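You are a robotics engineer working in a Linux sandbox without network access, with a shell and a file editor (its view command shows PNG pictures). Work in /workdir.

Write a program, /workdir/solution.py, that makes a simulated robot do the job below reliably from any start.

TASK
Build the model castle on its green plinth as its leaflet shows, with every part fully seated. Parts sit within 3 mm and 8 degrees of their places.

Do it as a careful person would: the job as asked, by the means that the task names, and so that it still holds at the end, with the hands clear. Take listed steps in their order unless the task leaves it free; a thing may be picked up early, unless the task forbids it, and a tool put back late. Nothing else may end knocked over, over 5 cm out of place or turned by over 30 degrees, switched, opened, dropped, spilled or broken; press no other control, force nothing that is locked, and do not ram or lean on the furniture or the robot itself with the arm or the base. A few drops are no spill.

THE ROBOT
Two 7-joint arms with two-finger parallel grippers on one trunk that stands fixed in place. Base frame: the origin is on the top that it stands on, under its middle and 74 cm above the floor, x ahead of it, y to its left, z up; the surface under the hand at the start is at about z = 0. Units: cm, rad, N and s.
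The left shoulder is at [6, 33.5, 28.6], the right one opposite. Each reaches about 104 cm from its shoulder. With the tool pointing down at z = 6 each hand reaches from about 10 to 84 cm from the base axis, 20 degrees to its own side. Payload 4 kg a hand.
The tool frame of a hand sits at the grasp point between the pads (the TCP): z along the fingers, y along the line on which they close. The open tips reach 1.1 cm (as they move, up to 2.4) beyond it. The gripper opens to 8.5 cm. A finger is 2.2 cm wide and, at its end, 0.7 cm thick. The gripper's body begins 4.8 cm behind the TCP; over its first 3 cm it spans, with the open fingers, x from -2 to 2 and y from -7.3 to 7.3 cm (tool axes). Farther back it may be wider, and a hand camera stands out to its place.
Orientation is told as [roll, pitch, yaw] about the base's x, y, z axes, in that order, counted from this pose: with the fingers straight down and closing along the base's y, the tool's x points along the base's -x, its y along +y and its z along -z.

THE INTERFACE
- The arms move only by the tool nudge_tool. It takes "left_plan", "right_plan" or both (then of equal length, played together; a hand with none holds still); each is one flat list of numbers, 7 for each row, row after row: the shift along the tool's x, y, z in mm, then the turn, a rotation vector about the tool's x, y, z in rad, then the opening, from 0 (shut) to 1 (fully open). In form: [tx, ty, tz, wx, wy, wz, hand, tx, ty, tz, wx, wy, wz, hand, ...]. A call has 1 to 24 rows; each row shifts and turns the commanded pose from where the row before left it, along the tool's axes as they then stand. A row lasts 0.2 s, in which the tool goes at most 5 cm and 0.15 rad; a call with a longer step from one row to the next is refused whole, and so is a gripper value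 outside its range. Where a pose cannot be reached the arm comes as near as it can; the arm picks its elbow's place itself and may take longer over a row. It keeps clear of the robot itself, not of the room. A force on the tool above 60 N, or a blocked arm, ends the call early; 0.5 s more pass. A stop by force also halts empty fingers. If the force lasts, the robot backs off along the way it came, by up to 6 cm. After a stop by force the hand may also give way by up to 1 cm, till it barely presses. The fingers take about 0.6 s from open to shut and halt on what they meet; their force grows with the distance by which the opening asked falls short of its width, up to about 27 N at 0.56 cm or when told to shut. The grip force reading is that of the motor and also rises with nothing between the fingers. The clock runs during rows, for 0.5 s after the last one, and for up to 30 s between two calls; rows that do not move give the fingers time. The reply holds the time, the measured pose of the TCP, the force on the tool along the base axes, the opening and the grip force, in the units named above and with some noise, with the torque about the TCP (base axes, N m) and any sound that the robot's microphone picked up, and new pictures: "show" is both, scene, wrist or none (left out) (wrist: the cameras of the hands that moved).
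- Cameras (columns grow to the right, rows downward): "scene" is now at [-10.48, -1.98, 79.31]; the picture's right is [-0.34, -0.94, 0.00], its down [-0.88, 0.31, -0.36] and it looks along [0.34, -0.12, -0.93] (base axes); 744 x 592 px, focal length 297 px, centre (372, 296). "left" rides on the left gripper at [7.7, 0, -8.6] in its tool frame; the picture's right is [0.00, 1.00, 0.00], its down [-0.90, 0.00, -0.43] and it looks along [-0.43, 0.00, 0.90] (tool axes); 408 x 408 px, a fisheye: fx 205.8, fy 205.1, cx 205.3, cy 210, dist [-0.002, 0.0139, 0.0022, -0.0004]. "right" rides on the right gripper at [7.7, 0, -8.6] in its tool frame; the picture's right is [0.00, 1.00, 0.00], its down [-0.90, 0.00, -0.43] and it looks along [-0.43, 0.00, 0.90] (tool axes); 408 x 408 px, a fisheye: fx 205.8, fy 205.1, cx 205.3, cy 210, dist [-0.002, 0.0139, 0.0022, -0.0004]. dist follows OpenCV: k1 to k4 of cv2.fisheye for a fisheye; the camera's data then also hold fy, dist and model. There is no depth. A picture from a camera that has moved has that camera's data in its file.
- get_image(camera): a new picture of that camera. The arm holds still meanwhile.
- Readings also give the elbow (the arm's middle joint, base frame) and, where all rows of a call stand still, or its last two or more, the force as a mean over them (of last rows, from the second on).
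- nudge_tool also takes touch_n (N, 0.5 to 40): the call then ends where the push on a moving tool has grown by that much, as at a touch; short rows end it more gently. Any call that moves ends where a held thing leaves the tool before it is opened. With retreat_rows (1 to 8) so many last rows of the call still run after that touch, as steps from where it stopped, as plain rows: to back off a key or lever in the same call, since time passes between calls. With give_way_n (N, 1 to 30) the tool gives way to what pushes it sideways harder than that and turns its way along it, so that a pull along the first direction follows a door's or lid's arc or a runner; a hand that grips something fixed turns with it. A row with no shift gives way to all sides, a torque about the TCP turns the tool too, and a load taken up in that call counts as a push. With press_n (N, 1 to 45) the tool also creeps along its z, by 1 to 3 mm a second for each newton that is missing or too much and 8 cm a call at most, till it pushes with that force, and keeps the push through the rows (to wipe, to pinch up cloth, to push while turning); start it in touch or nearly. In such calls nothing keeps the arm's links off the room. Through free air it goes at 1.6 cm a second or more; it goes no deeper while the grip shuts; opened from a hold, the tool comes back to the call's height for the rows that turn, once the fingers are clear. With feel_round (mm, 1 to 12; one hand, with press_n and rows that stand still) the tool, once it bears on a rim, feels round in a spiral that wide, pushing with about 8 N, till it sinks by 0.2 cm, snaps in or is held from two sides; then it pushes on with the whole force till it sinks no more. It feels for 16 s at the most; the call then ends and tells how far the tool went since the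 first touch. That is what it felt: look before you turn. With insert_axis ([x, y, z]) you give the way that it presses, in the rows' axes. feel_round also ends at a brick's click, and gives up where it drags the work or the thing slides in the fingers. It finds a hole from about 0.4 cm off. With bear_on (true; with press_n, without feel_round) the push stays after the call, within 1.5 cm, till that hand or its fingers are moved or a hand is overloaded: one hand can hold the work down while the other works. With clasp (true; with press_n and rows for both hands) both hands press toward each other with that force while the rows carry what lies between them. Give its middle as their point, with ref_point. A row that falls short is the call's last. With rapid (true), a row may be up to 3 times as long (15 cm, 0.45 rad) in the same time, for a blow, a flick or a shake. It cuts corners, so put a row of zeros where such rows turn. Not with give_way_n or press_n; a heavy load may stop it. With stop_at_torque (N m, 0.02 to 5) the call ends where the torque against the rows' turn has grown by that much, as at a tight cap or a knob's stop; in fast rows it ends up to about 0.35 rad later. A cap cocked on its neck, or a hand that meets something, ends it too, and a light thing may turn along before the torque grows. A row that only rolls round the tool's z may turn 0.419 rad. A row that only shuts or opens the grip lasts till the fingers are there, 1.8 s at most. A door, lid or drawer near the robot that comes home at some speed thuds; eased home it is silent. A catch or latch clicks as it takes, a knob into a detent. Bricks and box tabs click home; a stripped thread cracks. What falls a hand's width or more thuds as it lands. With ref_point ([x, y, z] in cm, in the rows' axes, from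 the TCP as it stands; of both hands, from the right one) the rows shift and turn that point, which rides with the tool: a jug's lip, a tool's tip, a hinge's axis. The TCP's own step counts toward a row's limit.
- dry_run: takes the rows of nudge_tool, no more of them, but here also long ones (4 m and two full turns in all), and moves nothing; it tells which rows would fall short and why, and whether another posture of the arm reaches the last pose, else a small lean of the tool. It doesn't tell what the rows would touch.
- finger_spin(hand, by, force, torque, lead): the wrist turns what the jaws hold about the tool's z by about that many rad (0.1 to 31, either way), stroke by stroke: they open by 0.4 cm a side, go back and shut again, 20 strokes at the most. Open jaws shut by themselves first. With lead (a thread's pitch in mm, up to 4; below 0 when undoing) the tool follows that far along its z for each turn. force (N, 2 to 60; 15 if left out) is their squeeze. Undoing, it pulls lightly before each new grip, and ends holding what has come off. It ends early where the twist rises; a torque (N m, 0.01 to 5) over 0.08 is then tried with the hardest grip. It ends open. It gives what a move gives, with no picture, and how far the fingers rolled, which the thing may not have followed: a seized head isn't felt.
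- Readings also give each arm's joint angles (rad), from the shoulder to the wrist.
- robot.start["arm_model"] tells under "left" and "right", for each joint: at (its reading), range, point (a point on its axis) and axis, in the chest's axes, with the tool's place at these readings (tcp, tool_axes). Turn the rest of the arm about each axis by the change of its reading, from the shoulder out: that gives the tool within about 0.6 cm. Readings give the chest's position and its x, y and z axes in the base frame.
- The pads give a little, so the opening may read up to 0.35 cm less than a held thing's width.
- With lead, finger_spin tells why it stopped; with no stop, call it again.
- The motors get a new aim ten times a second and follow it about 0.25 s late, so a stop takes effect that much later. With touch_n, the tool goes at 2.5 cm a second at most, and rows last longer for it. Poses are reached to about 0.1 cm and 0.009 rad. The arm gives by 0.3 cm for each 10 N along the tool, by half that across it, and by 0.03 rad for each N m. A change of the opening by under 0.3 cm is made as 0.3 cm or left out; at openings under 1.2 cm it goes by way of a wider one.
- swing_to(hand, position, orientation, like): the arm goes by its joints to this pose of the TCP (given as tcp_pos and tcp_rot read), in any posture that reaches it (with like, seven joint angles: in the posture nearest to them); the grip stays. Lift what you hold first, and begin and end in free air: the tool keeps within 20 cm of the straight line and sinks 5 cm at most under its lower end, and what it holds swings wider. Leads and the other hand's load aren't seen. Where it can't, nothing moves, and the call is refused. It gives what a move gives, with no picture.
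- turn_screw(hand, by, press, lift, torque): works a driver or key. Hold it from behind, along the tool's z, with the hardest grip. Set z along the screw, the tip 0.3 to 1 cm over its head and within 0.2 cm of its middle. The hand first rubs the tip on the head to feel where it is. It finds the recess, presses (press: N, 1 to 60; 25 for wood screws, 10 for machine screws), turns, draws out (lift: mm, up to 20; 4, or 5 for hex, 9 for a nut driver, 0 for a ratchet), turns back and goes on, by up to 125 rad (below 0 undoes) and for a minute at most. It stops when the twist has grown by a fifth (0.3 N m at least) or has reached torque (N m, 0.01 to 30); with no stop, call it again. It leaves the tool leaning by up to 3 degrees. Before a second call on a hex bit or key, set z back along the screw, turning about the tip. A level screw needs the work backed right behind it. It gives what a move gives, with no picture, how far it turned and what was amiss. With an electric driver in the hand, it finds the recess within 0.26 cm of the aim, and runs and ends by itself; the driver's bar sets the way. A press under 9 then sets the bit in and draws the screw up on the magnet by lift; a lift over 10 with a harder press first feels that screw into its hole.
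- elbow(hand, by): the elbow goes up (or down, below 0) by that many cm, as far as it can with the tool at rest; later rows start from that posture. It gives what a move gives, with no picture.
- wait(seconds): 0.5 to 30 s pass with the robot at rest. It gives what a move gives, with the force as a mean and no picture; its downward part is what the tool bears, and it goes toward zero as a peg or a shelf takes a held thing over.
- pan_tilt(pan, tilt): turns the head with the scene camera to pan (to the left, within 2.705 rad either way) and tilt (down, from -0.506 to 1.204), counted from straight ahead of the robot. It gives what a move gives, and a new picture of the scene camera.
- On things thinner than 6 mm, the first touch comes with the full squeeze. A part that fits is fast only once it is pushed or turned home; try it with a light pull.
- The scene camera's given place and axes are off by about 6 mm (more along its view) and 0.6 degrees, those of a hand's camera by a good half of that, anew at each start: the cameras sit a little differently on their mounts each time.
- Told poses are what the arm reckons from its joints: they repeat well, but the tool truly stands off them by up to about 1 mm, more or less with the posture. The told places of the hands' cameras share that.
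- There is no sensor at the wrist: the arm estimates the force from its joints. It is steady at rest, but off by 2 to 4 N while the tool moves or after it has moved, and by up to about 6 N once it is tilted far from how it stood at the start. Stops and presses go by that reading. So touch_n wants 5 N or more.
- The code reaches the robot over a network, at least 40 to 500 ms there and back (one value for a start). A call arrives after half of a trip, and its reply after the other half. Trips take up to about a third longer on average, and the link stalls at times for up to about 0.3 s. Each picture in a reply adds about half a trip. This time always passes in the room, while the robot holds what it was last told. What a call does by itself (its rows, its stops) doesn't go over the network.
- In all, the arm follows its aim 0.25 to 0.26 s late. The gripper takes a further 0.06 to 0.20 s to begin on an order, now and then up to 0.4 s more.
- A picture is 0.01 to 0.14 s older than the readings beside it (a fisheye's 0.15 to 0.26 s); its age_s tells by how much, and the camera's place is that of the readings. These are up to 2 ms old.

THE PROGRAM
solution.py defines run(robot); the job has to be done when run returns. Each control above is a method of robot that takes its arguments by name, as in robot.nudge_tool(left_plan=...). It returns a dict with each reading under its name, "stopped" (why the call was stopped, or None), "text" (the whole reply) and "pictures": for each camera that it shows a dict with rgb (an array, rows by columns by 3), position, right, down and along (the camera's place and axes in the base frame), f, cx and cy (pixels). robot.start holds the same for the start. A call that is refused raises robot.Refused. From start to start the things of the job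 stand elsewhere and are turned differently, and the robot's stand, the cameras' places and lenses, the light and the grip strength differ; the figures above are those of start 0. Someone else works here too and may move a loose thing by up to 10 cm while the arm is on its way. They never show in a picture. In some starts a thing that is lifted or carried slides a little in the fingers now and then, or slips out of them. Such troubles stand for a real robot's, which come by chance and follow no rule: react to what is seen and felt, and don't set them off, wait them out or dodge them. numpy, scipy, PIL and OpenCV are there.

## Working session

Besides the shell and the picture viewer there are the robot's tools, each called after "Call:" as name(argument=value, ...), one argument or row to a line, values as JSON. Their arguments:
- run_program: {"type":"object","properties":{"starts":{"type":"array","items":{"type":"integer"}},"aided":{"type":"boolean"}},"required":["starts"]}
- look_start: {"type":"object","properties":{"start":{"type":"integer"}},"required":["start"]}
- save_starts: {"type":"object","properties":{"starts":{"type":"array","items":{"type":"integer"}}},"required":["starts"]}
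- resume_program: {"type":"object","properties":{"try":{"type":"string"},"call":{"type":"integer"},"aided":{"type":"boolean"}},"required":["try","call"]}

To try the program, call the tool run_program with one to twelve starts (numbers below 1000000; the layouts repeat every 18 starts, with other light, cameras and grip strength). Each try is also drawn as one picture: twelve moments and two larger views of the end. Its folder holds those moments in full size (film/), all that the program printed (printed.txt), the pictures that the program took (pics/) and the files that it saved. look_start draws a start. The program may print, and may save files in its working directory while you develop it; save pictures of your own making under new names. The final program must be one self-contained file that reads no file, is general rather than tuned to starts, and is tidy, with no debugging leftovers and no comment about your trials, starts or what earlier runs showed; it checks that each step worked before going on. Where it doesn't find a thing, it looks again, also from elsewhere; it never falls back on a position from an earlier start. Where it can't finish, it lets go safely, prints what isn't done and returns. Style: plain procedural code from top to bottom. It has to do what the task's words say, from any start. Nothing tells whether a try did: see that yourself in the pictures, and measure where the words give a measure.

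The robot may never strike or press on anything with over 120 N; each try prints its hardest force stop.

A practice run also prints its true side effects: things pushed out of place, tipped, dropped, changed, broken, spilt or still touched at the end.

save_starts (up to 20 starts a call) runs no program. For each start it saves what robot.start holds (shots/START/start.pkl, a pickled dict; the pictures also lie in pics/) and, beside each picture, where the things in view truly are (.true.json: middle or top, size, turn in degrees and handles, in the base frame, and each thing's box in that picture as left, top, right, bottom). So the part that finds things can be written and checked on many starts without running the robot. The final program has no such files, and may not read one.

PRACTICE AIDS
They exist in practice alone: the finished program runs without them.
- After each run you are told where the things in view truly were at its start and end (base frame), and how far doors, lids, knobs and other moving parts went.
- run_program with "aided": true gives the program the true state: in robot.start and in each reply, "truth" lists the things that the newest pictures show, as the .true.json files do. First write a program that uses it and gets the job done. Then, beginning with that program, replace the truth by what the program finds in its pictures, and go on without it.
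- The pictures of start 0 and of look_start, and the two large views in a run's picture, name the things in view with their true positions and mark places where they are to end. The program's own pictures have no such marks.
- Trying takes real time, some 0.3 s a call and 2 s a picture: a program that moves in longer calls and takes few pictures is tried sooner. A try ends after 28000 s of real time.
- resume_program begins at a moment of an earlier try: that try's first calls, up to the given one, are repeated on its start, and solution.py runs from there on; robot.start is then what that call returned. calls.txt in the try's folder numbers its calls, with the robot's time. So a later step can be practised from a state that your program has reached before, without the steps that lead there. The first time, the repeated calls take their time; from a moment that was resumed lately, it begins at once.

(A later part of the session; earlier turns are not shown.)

```bash
cd /workdir && cat src/30_finding.py
```

```text
# ---------------------------------------------------------------- finding the parts

CELL = 0.3
GOOD_RATING, LEAST_RATING = 0.58, 0.38
LEVELS = np.arange(0, 10.6, 0.45)
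# Colours against that of the wooden board (warmth, greenness, lightness): their means and spreads.
COLOURS = {
    "grey": ((-0.46, -0.07, -0.05), (0.10, 0.022, 0.25)),
    "white": ((-0.35, -0.05, 0.25), (0.10, 0.02, 0.25)),
    "black": ((-0.23, -0.06, -0.95), (0.15, 0.03, 0.25)),
    "blue": ((-0.95, -0.11, -0.35), (0.25, 0.05, 0.4)),
    "red": ((0.25, -0.2, -0.3), (0.25, 0.05, 0.4)),
    "wood": ((0.02, 0.0, -0.15), (0.12, 0.025, 0.4)),
    "mat": ((-0.35, 0.03, -0.55), (0.12, 0.025, 0.4)),
    "green": ((-0.6, 0.4, -0.4), (0.25, 0.15, 0.4)),
}
PART_COLOURS = list(COLOURS)[:5]
# How much a part of each colour may look like each of them, in glare or shade.
LOOKS = np.array([(1, 0.6, 0.7, 0, 0), (0.6, 1, 0.5, 0, 0), (0.3, 0, 1, 0, 0), (0, 0, 0, 1, 0), (0, 0, 0, 0, 1.5)])


def tints(rgb):
    red, green, blue = np.moveaxis(np.log(np.asarray(rgb, np.float32) + 6), -1, 0)
    return np.stack([red - blue, green - (red + blue) / 2, (red + green + blue) / 3], -1)


def measure_wood(views):
    """Takes the board's colour in each camera as the reference for all colours."""
    spots = (np.random.default_rng(0).random((600, 2)) - 0.5) * BOARD_SIZE + BOARD_MIDDLE
    spots = spots[(abs(spots) > PLINTH.bounds[:2, 1] + 2).any(1)]
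    spots = apply(S.plinth, np.c_[spots, np.full(len(spots), BOARD_TOP - PLINTH_TOP)])
    for camera in {view.camera for view in views}:
        seen = [sample(v.smooth, project(v, spots))[unblocked(v, spots)] for v in views if v.camera == camera]
        S.wood[camera] = np.median(tints(np.vstack(seen)), 0)


def likeness(view, rgb):
    """How much each colour sample is like each of the parts' colours, from 0 to 1."""
    means, spreads = np.array(list(COLOURS.values()), np.float32).transpose(1, 0, 2)
    off = (tints(rgb)[..., None, :] - S.wood[view.camera] - means) / spreads
    odds = (1 + (off ** 2).sum(-1) / 6) ** -4
    return odds[..., :len(PART_COLOURS)] / (odds.sum(-1, keepdims=True) + 0.003)


def top_view(view, corner, size):
    """A view drawn on the table's plane: where it has edges (as doubled directions) and part colours."""
    xs, ys = (corner[k] + CELL * np.arange(size[k]) for k in (0, 1))
    spots = np.stack(np.meshgrid(xs, ys, 0.0), -1)[:, :, 0]
    image = sample(view.smooth, project(view, spots))
    dx, dy = (cv2.Sobel(image, -1, *d, scale=1 / 8) / (norm(image)[..., None] + 90) for d in ((1, 0), (0, 1)))
    edges = np.stack([(dy * dy - dx * dx).sum(-1), -2 * (dx * dy).sum(-1)], -1)
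    edges /= norm(edges)[..., None] + 0.02 ** 2
    clear = cv2.resize(np.float32(unblocked(view, spots[1::3, 1::3].reshape(-1, 3)).reshape(spots[1::3, 1::3].shape[:2])),
                       tuple(size)) > 0.99
    weight = np.float32(clear * (25 / np.maximum(norm(spots - camera_pose(view)[:3, 3]), 20)) ** 2)[..., None]
    return np.dstack([edges, likeness(view, image), np.ones_like(weight)]) * weight


def evidence(views, corner, size):
    """The mean of the top views at each of the heights: levels x rows x columns x channels."""
    total = np.zeros((len(LEVELS), size[1], size[0], 3 + len(PART_COLOURS)), np.float32)
    for view in views:
        eye = camera_pose(view)[:3, 3]
        plan = top_view(view, corner - 20 * CELL, size + 40)
        for level, z in zip(total, LEVELS):
            scale = eye[2] / max(eye[2] - z, 1)
            warp = np.c_[np.eye(2) * scale, (corner - eye[:2]) * (scale - 1) / CELL + 20]
            level += cv2.warpAffine(plan, warp, tuple(size), flags=cv2.INTER_LINEAR | cv2.WARP_INVERSE_MAP)
    return total[..., :-1] / (total[..., -1:] + 0.2)


def resting(shape, rest, yaw):
    """The pose of a shape that rests at height 0 with its middle over the origin."""
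    pose = turn(z=yaw) @ rest @ shift(*-shape.middle)
    return shift(z=-apply(pose, shape.skin)[:, 2].min()) @ pose


def faces_up(shape, pose):
    """Points just under the faces of a shape that are seen from above, one for each cell of the table."""
    points = (np.argwhere(shape.voxels) - 0.5) * VOXEL + shape.bounds[:, 0]
    points = points[np.argsort(-apply(pose, points)[:, 2])]
    points = points[np.unique(np.round(apply(pose, points)[:, :2] / CELL) @ (1, 1000), return_index=True)[1]]
    deeper = points - 0.7 * pose[2, :3]
    return np.where(inside(shape.solids, deeper)[:, None], deeper, points)


def templates(shape):
    """For each way to rest and each yaw: the pose, and where the evidence should show the shape."""
    for rest in shape.rests:
        pose = resting(shape, rest, 0)
        eyes = apply(inv(pose), [(11, 11, 30), (-11, 11, 30), (11, -11, 30), (-11, -11, 30)])
        points, along, _ = (np.vstack(a) for a in zip(*[outline(shape, eye) for eye in eyes]))
        level = abs(along @ pose[2, :3]) < 0.5
        points, along, tops = points[level], along[level], faces_up(shape, pose)
        pick = np.random.default_rng(0)
        some, few = pick.permutation(len(points))[:70], pick.permutation(len(tops))[:25]
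        around = apply(pose, pick.choice(tops, 2000)) + pick.normal(size=(2000, 3)) * (1, 1, 0)
        gap = cKDTree(apply(pose, shape.skin)[:, :2]).query(around[:, :2])[0]
        around = around[(gap > 0.5) & (gap < 1.2)][:30]
        span = 2 * np.pi / (shape.turns if abs(rest[2, 2]) > 0.99 else 1)
        count = 1 if span < 0.3 else int(span * norm(apply(pose, shape.skin)[:, :2]).max() / 0.5) + 1
        for yaw in np.arange(count) * span / count:
            turned_pose = turn(z=yaw) @ pose
            way = along[some] @ turned_pose[:3, :3].T
            yield Record(pose=turned_pose, rest=rest, edges=apply(turned_pose, points[some]),
                         angles=np.arctan2(way[:, 1], way[:, 0]), tops=apply(turned_pose, tops[few]), around=apply(turn(z=yaw), around),
                         length=len(points) / 4 * 0.3, area=len(tops) * CELL ** 2)


def open_ground(spots):
    """Which spots on the table are free of the robot and the leaflet."""
    u, v, _ = apply(inv(S.leaflet), spots * (1, 1, 0)).T
    near_robot = cKDTree(S.robot_points[S.robot_points[:, 2] < 4, :2]).query(spots[:, :2])[0] < 1
    return ~near_robot & ((abs(u) > LEAFLET.bounds[0, 1]) | (v < 0))


def footings(spots):
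    """How a part may stand at the spots: flat, or leaning off an edge of the board.

    Gives the lean and the spots that it may hold for, at the height of the part's underside.
    """
    yield np.eye(4), spots + UP * ground(spots)[:, None]
    local = apply(inv(S.plinth), spots)[:, :2] - BOARD_MIDDLE
    for out in np.array([(1, 0), (-1, 0), (0, 1), (0, -1)]):
        beyond = local @ out - abs(out @ BOARD_SIZE) / 2
        astride = (beyond > -0.3) & (beyond < 2.7) & (abs(local) < BOARD_SIZE / 2 + 2.7).all(1)
        yield turn(*0.28 * np.cross(UP, S.plinth[:3, :2] @ out)), spots[astride] + UP * 0.6


def evidence_table(views, corner, size):
    """A function that looks up the evidence in a stretch of the table, and the spots there that show colour.

    Channels 0 to 11 are edges by direction; the parts' colours follow.
    """
    volume = evidence(views, corner, np.int32(np.array(size) / CELL))
    channels = [volume[..., 0] * np.cos(a) + volume[..., 1] * np.sin(a) for a in np.arange(12) * np.pi / 6]
    channels += [volume[..., 2:] @ np.float32(looks) for looks in LOOKS]
    table = np.pad(np.float32(channels), ((0, 0), (8, 8), (40, 40), (40, 40)))
    strides = np.array(table.strides[::-1]) // table.itemsize
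    pitch, origin = np.array([CELL, CELL, LEVELS[1]]), np.array([*corner - 40 * CELL, -8 * LEVELS[1]])

    def lookup(points, channel, spots):
        steps = np.int32(np.round(points / pitch)) @ strides[:3] + channel * strides[3]
        cells = np.int32(np.round((spots - origin) / pitch)) @ strides[:3]
        return table.ravel().take(steps[:, None] + cells, mode="clip").mean(0)

    rows, columns = np.nonzero(ndimage.maximum_filter(volume[:17, ..., 2:].sum(-1).max(0), 5) > 0.4)
    spots = np.c_[corner + np.c_[columns, rows] * CELL, np.zeros(len(rows))]
    return lookup, spots[open_ground(spots)]


def candidates(name, lookup, spots, count):
    """Rough poses for a part: where the evidence fits its templates best."""
    shape, peaks = SHAPES[name], []
    colour = 12 + PART_COLOURS.index(shape.colour)
    for lean, places in footings(spots):
        for template in shape.templates:
            tops = lookup(apply(lean, template.tops), colour, places)
            likely = tops > min(0.3, 0.7 * tops.max(initial=0))
            where = places[likely]
            contrast = tops[likely] - lookup(apply(lean, template.around), colour, where)
            edges = lookup(apply(lean, template.edges), np.int32(np.round(template.angles / np.pi * 12)) % 12, where)
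            scores = edges * template.length ** 0.25 + 1.2 * contrast * template.area ** 0.1
            peaks += [(scores[k], where[k], lean, template) for k in np.argsort(-scores)[:25]]
    kept = []
    for score, spot, lean, template in sorted(peaks, key=lambda peak: -peak[0]):
        near = [c for c in kept if norm(c.spot - spot) < 3.5]
        pose = shift(*spot) @ lean @ template.pose
        if len(near) < 4 and not any(c.pose[:3, 2] @ pose[:3, 2] > (0.97 if pose[2, 2] > 0.9 else 0.4) for c in near):
            kept.append(Record(name=name, shape=shape, spot=spot, pose=pose))
            if len(kept) == count:
                break
    return kept


def nearest_views(views, point, count):
    """The views that show a point best."""
    clear = [v for v in views if unblocked(v, point + np.array([2 * UP, -2 * UP])).all()]
    return sorted(clear, key=lambda view: norm(camera_pose(view)[:3, 3] - point))[:count]


def centre(part):
    return apply(part.pose, part.shape.middle)


def hovering(shape, pose):
    """How far a shape is above the table or the board; below 0 in it."""
    points = apply(pose, shape.skin)
    return (points[:, 2] - ground(points)).min()


def settled(shape, pose):
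    """The pose near this one in which a shape rests on the table, the board or both."""
    for _ in range(2):
        points = apply(pose, shape.skin)
        pivot, gaps = np.array([*apply(pose, shape.middle)[:2], points[:, 2].max()]), points[:, 2] - ground(points)
        x, y = (points - pivot)[gaps < gaps.min() + 1.2, :2].T
        lift, *lean = linprog([1, 0, 0], -np.c_[np.ones(len(x)), y, -x], gaps[gaps < gaps.min() + 1.2],
                              bounds=[(None, None), (-0.25, 0.25), (-0.25, 0.25)]).x
        pose = shift(*pivot + lift * UP) @ turn(*lean) @ shift(*-pivot) @ pose
    return pose


def oddness(shape, pose):
    """How much speaks against a pose: not touching the ground, or not being upright."""
    return 0.3 * max(abs(hovering(shape, pose)) - 0.25, 0) + 0.03 * (pose[2, 2] < 0.7)


def best_fit(part, starts, views, others=()):
    """Fits a part from several poses, as they are and as they would settle, and keeps the best."""
    at_rest = [settled(part.shape, start) for start in starts]
    starts = at_rest + [a for a, b in zip(starts, at_rest) if norm(a[:3, 2] - b[:3, 2]) > 0.08]
    fits = [fit_pose(part.shape, start, views, (0.4, 0.4, 0.15, 0.06, 0.06, 0.2), (5, 4, 3, 2), others) for start in starts]
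    best = max(fits, key=lambda fit: fit.support - oddness(part.shape, fit.pose))
    part.pose, part.support = best.pose, best.support


def coloured(shape, pose, views, others=()):
    """The share of a shape's picture in the views that has its colour."""
    points = apply(pose, shape.middle + (shape.skin[::5] - shape.middle) * 0.9)
    shares = [likeness(view, sample(view.smooth, project(view, points)))[unblocked(view, points, others)] for view in views]
    return (np.vstack([np.zeros((1, len(LOOKS))), *shares]) @ LOOKS[PART_COLOURS.index(shape.colour)]).mean()


def rate(part, views, others=()):
    """Rates a fitted part by its edges, its colour and its footing."""
    part.rating = part.support + 0.3 * coloured(part.shape, part.pose, views, others) - oddness(part.shape, part.pose)


def examine(part, views):
    views = nearest_views(views, centre(part), 7)
    best_fit(part, [part.pose], views)
    rate(part, views)
    return part


def covers(part, points, margin):
    """Which points lie over or under a part, or within a margin of that."""
    return cKDTree(apply(part.pose, part.shape.skin)[:, :2]).query(points[:, :2])[0] < margin


def choose(pool, wanted):
    """The best rated candidates that don't overlap, as many of each name as are wanted at most."""
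    rows = [[c.name == name for c in pool] for name in wanted]
    limits = list(wanted.values())
    for k, a in enumerate(pool):
        for b in pool[:k]:
            if norm(centre(a) - centre(b)) < 15 and max(covers(p, apply(q.pose, q.shape.skin[::7]), 0.25).mean()
                                                        for p, q in ((a, b), (b, a))) > 0.25:
                rows.append([c is a or c is b for c in pool])
                limits.append(1)
    gains = [(c.rating - 0.3) * len(c.shape.skin) ** 0.2 for c in pool]
    best = milp(-np.array(gains), constraints=LinearConstraint(np.array(rows, float), ub=limits),
                integrality=1, bounds=(0, 1)).x
    return [c for c, chosen in zip(pool, best) if chosen > 0.5]


def polish(part, views, others=()):
    """Tries the part turned over, and a little shifted and turned, and keeps what the views support best."""
    views, middle = nearest_views(views, centre(part), 7), centre(part)
    about = shift(*part.shape.middle)
    best_fit(part, [part.pose @ about @ flip @ inv(about) for flip in (UPRIGHT, ON_HEAD, turn(y=np.pi))], views, others)
    if part.support < 0.42:
        nudges = np.vstack([np.zeros(3), np.random.default_rng(0).normal(size=(8, 3)) * (0.3, 0.3, 0.1)])
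        best_fit(part, [shift(*middle + (x, y, 0)) @ turn(z=yaw) @ shift(*-middle) @ part.pose for x, y, yaw in nudges],
                 views, others)
    rate(part, views, others)


def find_parts(wanted, views, corner, size, known=()):
    """The parts in a stretch of the table, apart from the known ones; wanted tells how many of each name."""
    lookup, spots = evidence_table(views, corner, size)
    for part in known:
        spots = spots[~covers(part, spots, 0.8)]
    pool, chosen = [], []
    for _ in range(2):
        for name, count in wanted.items():
            free = spots
            for part in chosen:
                if part.rating > GOOD_RATING:
                    free = free[~covers(part, free, 1.0)]
            if sum(part.name == name and part.rating > GOOD_RATING for part in chosen) < count:
                pool += [examine(c, views) for c in candidates(name, lookup, free, 4 + 3 * count)]
        pool = [c for c in pool if c.rating > 0.3]
        chosen = choose(pool, wanted) if pool else []
    for part in chosen:
        polish(part, views)
    return chosen
```

```bash
cd /workdir && cat src/40_arm.py
```

```text
# ---------------------------------------------------------------- the arms and what they must miss

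FULL_OPENING = 8.5
ARM_RADIUS = 5.0
JOINT_MARGIN = 0.08
CORNERS = np.array(list(product((0, 1), repeat=3)))
BOX_EDGES = np.array([p for p in product(np.linspace(0, 1, 8), repeat=3) if sum(c in (0, 1) for c in p) >= 2])
HOME_JOINTS = np.array([0.55, 0.15, 0.0, 1.85, 0.0, 1.14, 0.0])  # elbow up, tool down, roll in mid-range


def arm_pose(hand, joints):
    """The tool's pose, and a point and the axis of each joint."""
    model, pose = S.arm_model[hand], shift(*S.chest)
    points, axes = [], []
    for axis, point, at, angle in zip(model["axis"], model["point"], model["at"], joints):
        points.append(pose[:3, :3] @ point + pose[:3, 3])
        axes.append(pose[:3, :3] @ axis)
        step = turn(*axis * (angle - at))
        step[:3, 3] = point - step[:3, :3] @ point
        pose = pose @ step
    return pose @ frame(*model["tool_axes"], model["tcp"]), np.array(points), np.array(axes)


def follow(hand, joints, path):
    """The postures in which the arm follows a path of tool poses; None where it cannot."""
    low, high = S.arm_model[hand]["range"].T
    low, high = np.minimum(low + JOINT_MARGIN, joints - 0.01), np.maximum(high - JOINT_MARGIN, joints + 0.01)
    low[3] = min(0.3, joints[3] - 0.01)
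    postures = []
    for goal in path:
        for _ in range(6):
            pose, points, axes = arm_pose(hand, joints)
            spin = cv2.Rodrigues(goal[:3, :3] @ pose[:3, :3].T)[0].ravel()
            error = np.r_[(goal[:3, 3] - pose[:3, 3]) / 30, spin]
            if norm(error) < 0.004:
                break
            rates = np.vstack([np.cross(axes, pose[:3, 3] - points).T / 30, axes.T])
            joints = joints + rates.T @ np.linalg.solve(rates @ rates.T + 1e-3 * np.eye(6), error)
        if norm(error) > 0.01 or (joints < low).any() or (joints > high).any():
            return None
        postures.append(Record(joints=joints, pose=goal, points=points))
    return postures


def tip_reach(width):
    """How far the finger tips stand beyond the TCP at an opening."""
    return np.sqrt(5.715 ** 2 - (width / 2 - 0.49) ** 2) - 3.25


def hand_boxes(width, wider=None):
    """The hand as boxes (x, y and z ranges, tool frame); the fingers sweep from width to wider."""
    wider = wider or width
    near, far, tip, short = width / 2, wider / 2, tip_reach(width), tip_reach(wider)
    finger = [[(-1.1, 1.1), (near, far + 0.7), (short - 3.75, tip)],
              [(-0.8, 0.8), (near + 0.7, far + 1.35), (short - 3.75, tip - 0.55)],
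              [(-1.5, 1.5), (near + 0.1, far + 3.1), (-4.8, tip - 3.95)],
              [(-1.0, 1.0), (near + 1.0, min(far + 5.0, 7.3)), (-4.8, tip - 5.7)]]
    mirrored = [[x, (-y[1], -y[0]), z] for x, y, z in finger]
    body = [[(-2.0, 2.0), (-6.2 - far / 4, 6.2 + far / 4), (-9.3, -4.8)],
            [(-3.8, 3.8), (-4.0, 4.0), (-20.0, -7.5)],
            [(3.8, 10.0), (-2.2, 2.2), (-13.5, -7.5)]]
    return np.array(finger + mirrored + body)


def box_points(boxes, step):
    """Points on the faces of boxes."""
    points = []
    for box in boxes:
        grid = np.stack(np.meshgrid(*[np.linspace(a, b, int((b - a) / step) + 2) for a, b in box]), -1)
        grid = grid.reshape(-1, 3)
        points.append(grid[((grid == box[:, 0]) | (grid == box[:, 1])).any(1)])
    return np.vstack(points)


def box_gap(boxes, pose, points):
    """The least distance from the points to boxes that ride with a pose; below 0 inside."""
    local = apply(inv(pose), points)
    local = local[((local > boxes[:, :, 0].min(0) - 3) & (local < boxes[:, :, 1].max(0) + 3)).all(1)]
    if not len(local):
        return 3.0
    out = np.maximum(boxes[:, None, :, 0] - local, local - boxes[:, None, :, 1])
    return (norm(np.maximum(out, 0)) + np.minimum(out.max(2), 0)).min()


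def ground(points):
    """The height of the table, the board or the plinth under points."""
    local = apply(inv(S.plinth), points)[..., :2]
    return np.select([(abs(local) < PLINTH.bounds[:2, 1]).all(-1), (abs(local - BOARD_MIDDLE) < BOARD_SIZE / 2).all(-1)],
                     [PLINTH_TOP, BOARD_TOP])


def ground_gap(boxes, pose):
    """How far boxes that ride with a pose stay above the table and the board."""
    points = apply(pose, (boxes[:, None, :, 0] + BOX_EDGES * np.diff(boxes)[:, None, :, 0]).reshape(-1, 3))
    return (points[:, 2] - ground(points)).min()


def link_balls(points, pose):
    """Middles of the balls that stand for upper arm, forearm and wrist."""
    ends = [points[1], points[3], points[5], apply(pose, [0, 0, -19])]
    return np.vstack([np.linspace(a, b, n)[1:] for a, b, n in zip(ends, ends[1:], (12, 9, 4))])


def arm_points(hand, posture=None, bare=False):
    """Points on an arm, its hand and what that holds."""
    if posture is None:
        posture = Record(pose=tool(hand), points=arm_pose(hand, joints_of(hand))[1])
    around = unit(np.vstack([CORNERS - 0.5, np.eye(3), -np.eye(3)])) * ARM_RADIUS
    links = (link_balls(posture.points, posture.pose)[:, None] + around).reshape(-1, 3)
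    points = [links, apply(posture.pose, box_points(hand_boxes(opening(hand)), 0.7))]
    if S.held[hand] and not bare:
        points.append(apply(posture.pose @ S.held[hand].in_hand, S.held[hand].shape.skin))
    return np.vstack(points)


def robot_points():
    """Points on the trunk and on the columns under the shoulders."""
    angles = np.linspace(0, 2 * np.pi, 30, endpoint=False)
    ring = np.c_[np.cos(angles), np.sin(angles), 0 * angles]
    points = [ring * 4.8 + (6, y, z) for y in (-33, 33) for z in np.arange(0, 35, 1.0)]
    points += [ring * 4.6 + (0, 0, z) for z in np.arange(0, 6, 1.0)]
    points += [ring * 2.2 + (-z / 6, 0, z) for z in np.arange(6, 80, 2.0)]
    return np.vstack(points + [box_points(np.array([[(-12, 8.5), (-2.6, 2.6), (5, 10.5)]]), 1.0)])


def room_points(without=()):
    """Points on everything that stands on the table."""
    things = [p for p in S.parts + S.holders if p.pose is not None and not any(p is q for q in (*without, *S.held.values()))]
    clamps = box_points(np.array([[(-12.4, 12.4), (-8.4, 8.4), (-0.7, -0.6)]]), 1.0)
    plinth = apply(S.plinth, np.vstack([PLINTH.skin[PLINTH.skin[:, 2] > -0.5], clamps]))
    leaflet = apply(S.leaflet, LEAFLET.skin)
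    stand = [leaflet[abs(LEAFLET.skin[:, 0]) > 20.7] * (1, 1, share) for share in np.arange(0, 1, 0.1)]
    return np.vstack([S.robot_points, plinth, leaflet, *stand, *[apply(p.pose, p.shape.skin) for p in things]])


def wall_gap(points):
    """How far points stay inside the table's right and far edges, where the room's walls rise."""
    local = apply(inv(S.plinth), points)
    return min(TABLE_SIZE[0] / 2 - local[:, 0].max(), TABLE_SIZE[1] / 2 - local[:, 1].max())


def links_clear(postures, tree):
    balls = np.vstack([link_balls(p.points, p.pose) for p in postures])
    own_shoulder = norm(balls - postures[0].points[1]) < 13
    gap = min(tree.query(balls[~own_shoulder])[0].min(), wall_gap(balls), balls[:, 2].min() - 2)
    return gap > ARM_RADIUS + 0.5


def load_boxes(hand):
    """What a hand holds as a box in that thing's frame, and that frame in the tool's."""
    held = S.held[hand]
    return (held.shape.bounds[None], held.in_hand) if held else None


def path_clear(poses, boxes, load, points, margin):
    """Whether hand and load keep a margin; at first no more than they begin with."""
    def gap(pose):
        gaps = [box_gap(boxes, pose, points), ground_gap(boxes, pose), wall_gap(apply(pose, [(10, 0, -10)])) - 2]
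        if load:
            gaps += [box_gap(load[0], pose @ load[1], points), ground_gap(load[0], pose @ load[1])]
        return min(gaps)

    start = min(gap(poses[0]), margin) - 0.05
    for k, (a, b) in enumerate(zip(poses, poses[1:])):
        need = start if k < 2 else margin
        if min(gap(b), gap(shift(*(a[:3, 3] - b[:3, 3]) / 2) @ b)) < need:
            return False
    return True


# ---------------------------------------------------------------- moving

def line(start, goal, extra_turns=0, step=4.0):
    """Poses along a straight move; the roll about the tool's z may go the long way round."""
    lean = swing(start[:3, 2], goal[:3, 2])
    rest = inv(turn(*lean) @ start) @ goal
    roll = np.arctan2(rest[1, 0], rest[0, 0]) + 2 * np.pi * extra_turns
    way = goal[:3, 3] - start[:3, 3]
    count = max(1, int(np.ceil(max(norm(way) / step, np.hypot(norm(lean), roll) / 0.135))))
    return [shift(*way * s) @ turned(start, lean * s) @ turn(z=roll * s) for s in np.arange(1, count + 1) / count]


def upright(pose, position):
    """The tool set straight down at a position, with the roll that it has in a pose."""
    return shift(*position - pose[:3, 3]) @ turned(pose, swing(pose[:3, 2], -UP))


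def routes(hand, start, goal):
    """Ways from one pose in free air to another, the plain ones first."""
    a, b, hub = start[:3, 3], goal[:3, 3], home(hand).pose[:3, 3]
    over = [[p + UP * max(z - p[2], 0) for p in (a, b)] for z in (20, 27, 35)]
    plans = [([], [])]
    plans += [([shift(*p - a) @ start], [shift(*q - b) @ goal]) for p, q in over]
    plans += [([upright(start, hub)], [upright(goal, hub)])]
    plans += [([shift(*p - a) @ start, upright(start, hub)], [upright(goal, hub), shift(*q - b) @ goal])
              for p, q in over[::2]]
    for before, after in plans:
        stops = [start, *before, *after, goal]
        for extra in (0, 1, -1):
            path = []
            for k, (p, q) in enumerate(zip(stops, stops[1:])):
                if not np.allclose(p, q) or k == len(before):
                    path += line(p, q, extra if k == len(before) else 0)
            yield path


def posture_at(hand, joints):
    pose, points, _ = arm_pose(hand, joints)
    return Record(joints=joints, pose=pose, points=points)


def home(hand):
    return posture_at(hand, HOME_JOINTS)


def reach(hand, goal, tree=None, then=()):
    """The posture in which an arm that sets out from home has its tool at the goal and can go on, or None."""
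    start = home(hand)
    for extra in (0, 1, -1):
        way = line(start.pose, goal, extra)[::-3][::-1]
        postures = follow(hand, start.joints, [*way, *then])
        if postures:
            return postures[len(way) - 1] if tree is None or links_clear(postures[len(way) - 1:], tree) else None
    return None


def obstacles(hand, without=()):
    """Points on all that an arm has to miss."""
    return np.vstack([room_points(without), arm_points(OTHER[hand])])


def find_route(hand, goal, then=(), width=None, margin=1.5, tidy=True):
    """A clear path to the goal from which the arm can go on through the poses of then."""
    points = obstacles(hand)
    tree, now = cKDTree(points), posture_at(hand, joints_of(hand))
    now.pose = S.command[hand]
    boxes = hand_boxes(*sorted([opening(hand), opening(hand) if width is None else width]))
    for path in routes(hand, now.pose, goal):
        postures = follow(hand, now.joints, [*path, *then])
        if not postures or tidy and abs(postures[-1].joints[2]) > 1.2 or not links_clear(postures, tree):
            continue
        if path_clear([now.pose, *path], boxes, load_boxes(hand), points, margin):
            return path
    return None


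def tool(hand):
    """The measured pose of a tool."""
    pose = shift(*S.reading[hand + "_tcp_pos"])
    pose[:3, :3] = Rotation.from_euler("xyz", S.reading[hand + "_tcp_rot"]).as_matrix()
    return pose @ turn(y=np.pi)


def joints_of(hand):
    return np.array(S.reading[hand + "_joint angles"], float)


def opening(hand):
    return min(S.reading[hand + "_grip_width"], FULL_OPENING)


def play(hand, path, width=None, **options):
    """Sends a path as rows; returns False if the robot ended it early."""
    if width is not None:
        S.grip[hand] = float(np.clip(width / FULL_OPENING, 0, 1))
    for first in range(0, len(path), 24):
        rows = []
        for pose in path[first:first + 24]:
            step = inv(S.command[hand]) @ pose
            rows += [*step[:3, 3] * 10, *rotvec(step), S.grip[hand]]
            S.command[hand] = pose
        S.reading = S.robot.nudge_tool(**{hand + "_plan": [round(float(v), 6) for v in rows]}, **options)
        ended = S.reading["stopped"] or "out of reach" in S.reading["text"]
        lag = inv(S.command[hand]) @ tool(hand)
        share = 1 if ended or norm(lag[:3, 3]) > 0.2 else 0.3  # small lags are mostly play in the joints
        S.command[hand] = S.command[hand] @ shift(*lag[:3, 3] * share) @ turn(*rotvec(lag) * share)
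        if ended:
            return False
    return True


def move(hand, goal, width=None, step=4.0):
    """A straight move that is expected to meet nothing."""
    if not play(hand, line(S.command[hand], goal, step=step), width):
        raise Trouble(f"the {hand} hand did not get there: {S.reading['stopped'] or 'out of reach'}")


def go_home(hand):
    """Brings an arm back to the posture that all plans start from."""
    goal, start = home(hand).pose, S.command[hand]
    for stop in (goal, upright(start, goal[:3, 3]), *[shift(z=max(z - start[2, 3], 0)) @ start for z in (30, 22)]):
        path = find_route(hand, stop, tidy=False)
        if path and play(hand, path):
            break
    if abs(joints_of(hand) - HOME_JOINTS).max() > 0.15:
        tree = cKDTree(obstacles(hand))
        if not links_clear([posture_at(hand, q) for q in np.linspace(joints_of(hand), HOME_JOINTS, 12)], tree):
            S.reading = S.robot.elbow(hand=hand, by=30)
        angles = Rotation.from_matrix((goal @ turn(y=-np.pi))[:3, :3]).as_euler("xyz")
        S.reading = S.robot.swing_to(hand=hand, position=goal[:3, 3].tolist(), orientation=angles.tolist(),
                                     like=HOME_JOINTS.tolist())
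        S.command[hand] = tool(hand)


def travel(hand, goal, then=(), width=None, margin=1.5):
    """Goes to a pose in free air, round whatever is in the way."""
    path = find_route(hand, goal, then, width, margin)
    if path is None:
        go_home(hand)
        path = find_route(hand, goal, then, width, margin, tidy=False)
    if path is None:
        raise Trouble(f"no clear way for the {hand} hand")
    if not play(hand, path, width):
        raise Trouble(f"the {hand} hand did not get there: {S.reading['stopped'] or 'out of reach'}")


def set_fingers(hand, width):
    play(hand, [S.command[hand]], width)


def parking_pose(hand):
    """Where a hand is out of the other's way and out of the head camera's view."""
    side = SIDE[hand] * min(36, TABLE_SIZE[0] / 2 - 13 + SIDE[hand] * S.plinth[1, 3])
    return pointing_down((38, side, 42), SIDE[hand] * 0.3)


def park(hand):
    if norm(tool(hand)[:3, 3] - parking_pose(hand)[:3, 3]) > 2:
        travel(hand, parking_pose(hand))
```

```bash
cd /workdir && cat src/60_planning.py
```

```text
# ---------------------------------------------------------------- choosing grips

STAND_OFF = 5.0  # how far back along its fingers a hand waits before and after a grip
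PLAY = 1.6  # how much wider than a part the fingers open to take it
LET_GO = 0.7  # and to leave it


def grips(shape):
    """Ways to hold a shape, the firm ones first: the tool's pose in the shape's frame and the width."""
    found = []
    for rank, (axis, width) in enumerate(shape.pinches):
        closing = np.eye(3)[axis]
        a, b = np.delete(np.eye(3), axis, 0)
        middle = np.array([0, 0, width / 2 if axis == Z else shape.middle[2]])
        steps = np.arange(-90, 91)[:, None] * 0.1
        face = (middle + (steps * a)[:, None] + steps * b).reshape(-1, 3)
        face = face[np.logical_and(*[inside(shape.solids, face + closing * s * (width / 2 - 0.01)) for s in (1, -1)])]
        boxes = hand_boxes(width + 0.2)
        for angle in np.arange(24 // (shape.turns if axis == Z else 1)) * np.pi / 12:
            for y in (closing, -closing)[:2 if axis == Z or shape.turns == 1 else 1]:
                z = np.cos(angle) * a + np.sin(angle) * b
                x = np.cross(y, z)
                across, along = (face - face.mean(0)) @ x, (face - face.mean(0)) @ z
                for side, depth in product((0, 0.7, -0.7, 1.5, -1.5, 4, -4, 7, -7), (0.22, 0.5, 0.75, 1.1, 1.6, 2.3, 3.1)):
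                    under = abs(across - side) < 1.1
                    tip = along[under].min(initial=99) + depth
                    pressed = under & (along < tip)
                    if (pressed & (abs(across - side) < 0.85)).sum() < 15:
                        continue
                    pose = frame(x, y, z, face.mean(0) + side * x + (tip - tip_reach(width)) * z)
                    lever, spot = np.sqrt(face[pressed].var(0).sum()), face[pressed].mean(0)
                    cost = (0.1 * rank + 0.1 / min(lever, 0.85) + 0.15 / min(depth, 2.3) + 0.04 * norm(spot - middle)
                            + 0.2 * abs(across[pressed].mean() - side))
                    if box_gap(boxes, pose, shape.skin) > 0.05:
                        found.append(Record(pose=pose, width=width, cost=cost))
    return sorted(found, key=lambda grip: grip.cost)


def symmetries(shape):
    return [turn(z=2 * np.pi * k / shape.turns) for k in range(shape.turns)]


def slant(pose):
    """How far a tool's fingers are from pointing straight down."""
    return np.arccos(np.clip(-pose[2, 2], -1, 1))


def access(hand, part):
    """A test of whether a hand can come to a pose, open or shut there and leave, with the other one parked."""
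    other = OTHER[hand]
    points = np.vstack([room_points([part]), arm_points(other, reach(other, parking_pose(other)), bare=True)])
    tree, known = cKDTree(points), {}

    def works(pose, width, wider, margin):
        boxes = hand_boxes(width, wider)
        back, lifted = pose @ shift(z=-STAND_OFF), shift(z=STAND_OFF) @ pose
        key = tuple(np.round(pose[:3] / (0.05, 0.05, 0.05, 4)).ravel())
        if key not in known:
            known[key] = Record(near=points[tree.query_ball_point(apply(pose, (0, 0, -10)), 20)], reached=None)
        if known[key].reached is False or ground_gap(boxes, pose) < min(margin - 0.15, 0.18):
            return False
        if any(box_gap(boxes, p, known[key].near) < margin for p in (pose, pose @ shift(z=-2), back, lifted)):
            return False
        if known[key].reached is None:
            known[key].reached = bool(reach(hand, back, tree, (pose, lifted)))
        return known[key].reached

    return works


def seat_of(step):
    """Where the part of a step belongs."""
    _, base, place, _ = STEPS[step]
    return (S.plinth if base is None else S.built[base].pose) @ place


def placing(works, part, step, grip, steepest):
    """The turn in which a part in this grip can be lowered into its seat, or None."""
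    if slant(grip.pose) > steepest:
        return None
    for margin in (0.8, 0.2):
        for spin in symmetries(part.shape):
            if works(seat_of(step) @ spin @ grip.pose, grip.width, grip.width + LET_GO, margin):
                return spin
    return None


def free_spots(part):
    """Poses in which a part could stand upright on level ground with room all round, the best first."""
    radius = norm(part.shape.skin[:, :2]).max()
    spots = np.array([on_table(u, v, 0) for u in np.arange(-44, 45, 2) for v in np.arange(-16, 21, 2)])
    rim = np.array([(x, y, 0) for x in (-1, 1) for y in (-1, 1)]) * (radius + 1)
    points = room_points([part])
    room = cKDTree(points[(points[:, 2] > BOARD_TOP) & (points[:, 2] < 20), :2]).query(spots[:, :2])[0] - radius
    shoulders = np.min([norm(spots - (6, SIDE[hand] * 33, 0)) for hand in HANDS], 0)
    level = np.ptp(ground(spots[:, None] + rim), axis=1) == 0
    cost = 0.05 * norm(spots - S.plinth[:3, 3]) - np.minimum(room, 7) - 0.4 * np.minimum(shoulders, 27)
    chosen = []
    for k in np.argsort(cost):
        if level[k] and room[k] > 1.5 and all(norm(spots[k] - spot) > 7 for spot in chosen):
            chosen.append(spots[k])
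    return [shift(*spot + UP * ground(spot)) @ turn(z=k * np.pi / 4) for spot in chosen[:6] for k in range(8)]


def setting_down(works, spots, grip):
    """One of the poses in which a part in this grip can be stood on the table, or None."""
    if slant(grip.pose) < 1.15:
        for pose in spots:
            if works(pose @ grip.pose, grip.width, grip.width + PLAY, 0.8):
                return pose
    return None


def hands_apart(giving, taking):
    """Whether two hands can hold a part in these grips at once, the second coming and the first leaving."""
    if giving.pose[:3, 2] @ taking.pose[:3, 2] > 0.3:
        return False
    points = apply(giving.pose, box_points(hand_boxes(giving.width, giving.width + LET_GO), 0.6))
    boxes = hand_boxes(taking.width, taking.width + PLAY)
    leaving, coming = -giving.pose[:3, 2], taking.pose[:3, 2]
    return all(box_gap(boxes, taking.pose, points + way * far) > 0.4
               for way, far in ((coming, 0), (coming, 1.5), (coming, 3), (leaving, 1.5), (leaving, 3)))


def meeting(part, holds):
    """A pose in free air at which both hands can hold a part, each with its tool as holds tells; or None."""
    points = room_points([part])
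    tree = cKDTree(points)
    square = turn(*swing(unit(holds["right"][:3, 2] - holds["left"][:3, 2]), np.eye(3)[1]))
    beside = S.plinth[1, 3] - np.copysign(17, S.plinth[1, 3])
    for spot, yaw in product([(32, beside, 22), (32, 0, 30)], (0, 0.4, -0.4)):
        poses = [shift(*spot) @ turn(z=yaw) @ turn(y=k * np.pi / 6) @ square @ shift(*-part.shape.middle) for k in range(12)]
        for pose in sorted(poses, key=lambda pose: sum(slant(pose @ hold) - (pose @ hold)[2, 0] / 3 for hold in holds.values())):
            arms = {}
            for hand, hold in holds.items():
                if slant(pose @ hold) < 1.8 and box_gap(hand_boxes(FULL_OPENING), pose @ hold, points) > 2.5:
                    arms[hand] = reach(hand, pose @ hold, tree, [pose @ hold @ shift(z=-STAND_OFF)])
            if len(arms) == 2 and all(arms.values()):
                return pose
    return None


def handing_over(hand, part, giving, receiving):
    """The other hand's grip and the pose at which it can take over a part in this grip, or None."""
    tries = 0
    for grip in receiving:
        for spin in symmetries(part.shape)[::max(part.shape.turns // 8, 1)]:
            taking = Record(pose=spin @ grip.pose, width=grip.width)
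            if tries < 3 and hands_apart(giving, taking):
                tries += 1
                pose = meeting(part, {hand: giving.pose, OTHER[hand]: taking.pose})
                if pose is not None:
                    return taking, pose
    return None


def ways_on(part, step):
    """What can be done with a part once it is held, from the best to the last resort.

    Each way is an action and a test that gives, for a hand and a grip, what the action needs, or None.
    """
    works, spots = {hand: access(hand, part) for hand in HANDS}, free_spots(part)
    stands = part.name not in HOLDERS

    def place(steepest):
        return lambda hand, grip: placing(works[hand], part, step, grip, steepest)

    def set_down(hand, grip):
        return setting_down(works[hand], spots, grip) if stands else None

    @cache
    def receiving(hand, straight):
        good = (g for g in part.shape.grips if (slant(g.pose) < 0.1) == straight and slant(g.pose) < 1.1
                and (place(0.6)(hand, g) is not None or set_down(hand, g) is not None))
        return list(islice(good, 6 if straight else 40))

    def hand_over(straight):
        return lambda hand, grip: handing_over(hand, part, grip, receiving(OTHER[hand], straight))

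    return works, [("place", place(0.3)), ("set down", set_down), ("place", place(0.9)),
                   ("hand over", hand_over(True)), ("hand over", hand_over(False))]


def plan_pick(part, step, at_hand=None):
    """The hand and the grip to take a part with, so that it can be brought on to its seat; or None."""
    works, ways = ways_on(part, step)
    picks = []
    for hand, grip, spin in product(HANDS, part.shape.grips, symmetries(part.shape)):
        pose = part.pose @ spin @ grip.pose
        if slant(pose) < 1.15:
            far = norm(pose[:2, 3] - (6, SIDE[hand] * 33))
            cost = grip.cost + 0.3 * slant(pose) + 0.6 * slant(grip.pose) + 0.003 * abs(far - 40) - 0.15 * (hand == at_hand)
            picks += [Record(hand=hand, grip=grip, spin=spin, pose=pose, play=play, margin=margin, cost=cost + extra)
                      for play, margin, extra in ((PLAY, 0.6, 0), (1.0, 0.35, 0.2), (0.7, 0.15, 1.0))]
    picks.sort(key=lambda pick: pick.cost)
    for last_resort in (False, True):
        for action, test in ways:
            dead_ends = set()
            for pick in picks:
                key, width = (pick.hand, id(pick.grip)), pick.grip.width
                if key in dead_ends or (pick.margin < 0.2 or pick.grip.cost > 1.0) != last_resort:
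                    continue
                if action != "hand over" and slant(pick.grip.pose) > 1.15:
                    continue
                if works[pick.hand](pick.pose, width, min(width + pick.play, FULL_OPENING), pick.margin):
                    if test(pick.hand, pick.grip) is not None:
                        return Record(hand=pick.hand, pose=pick.spin @ pick.grip.pose, width=width, play=pick.play,
                                      action=action, cost=pick.grip.cost)
                    dead_ends.add(key)
    return None
```

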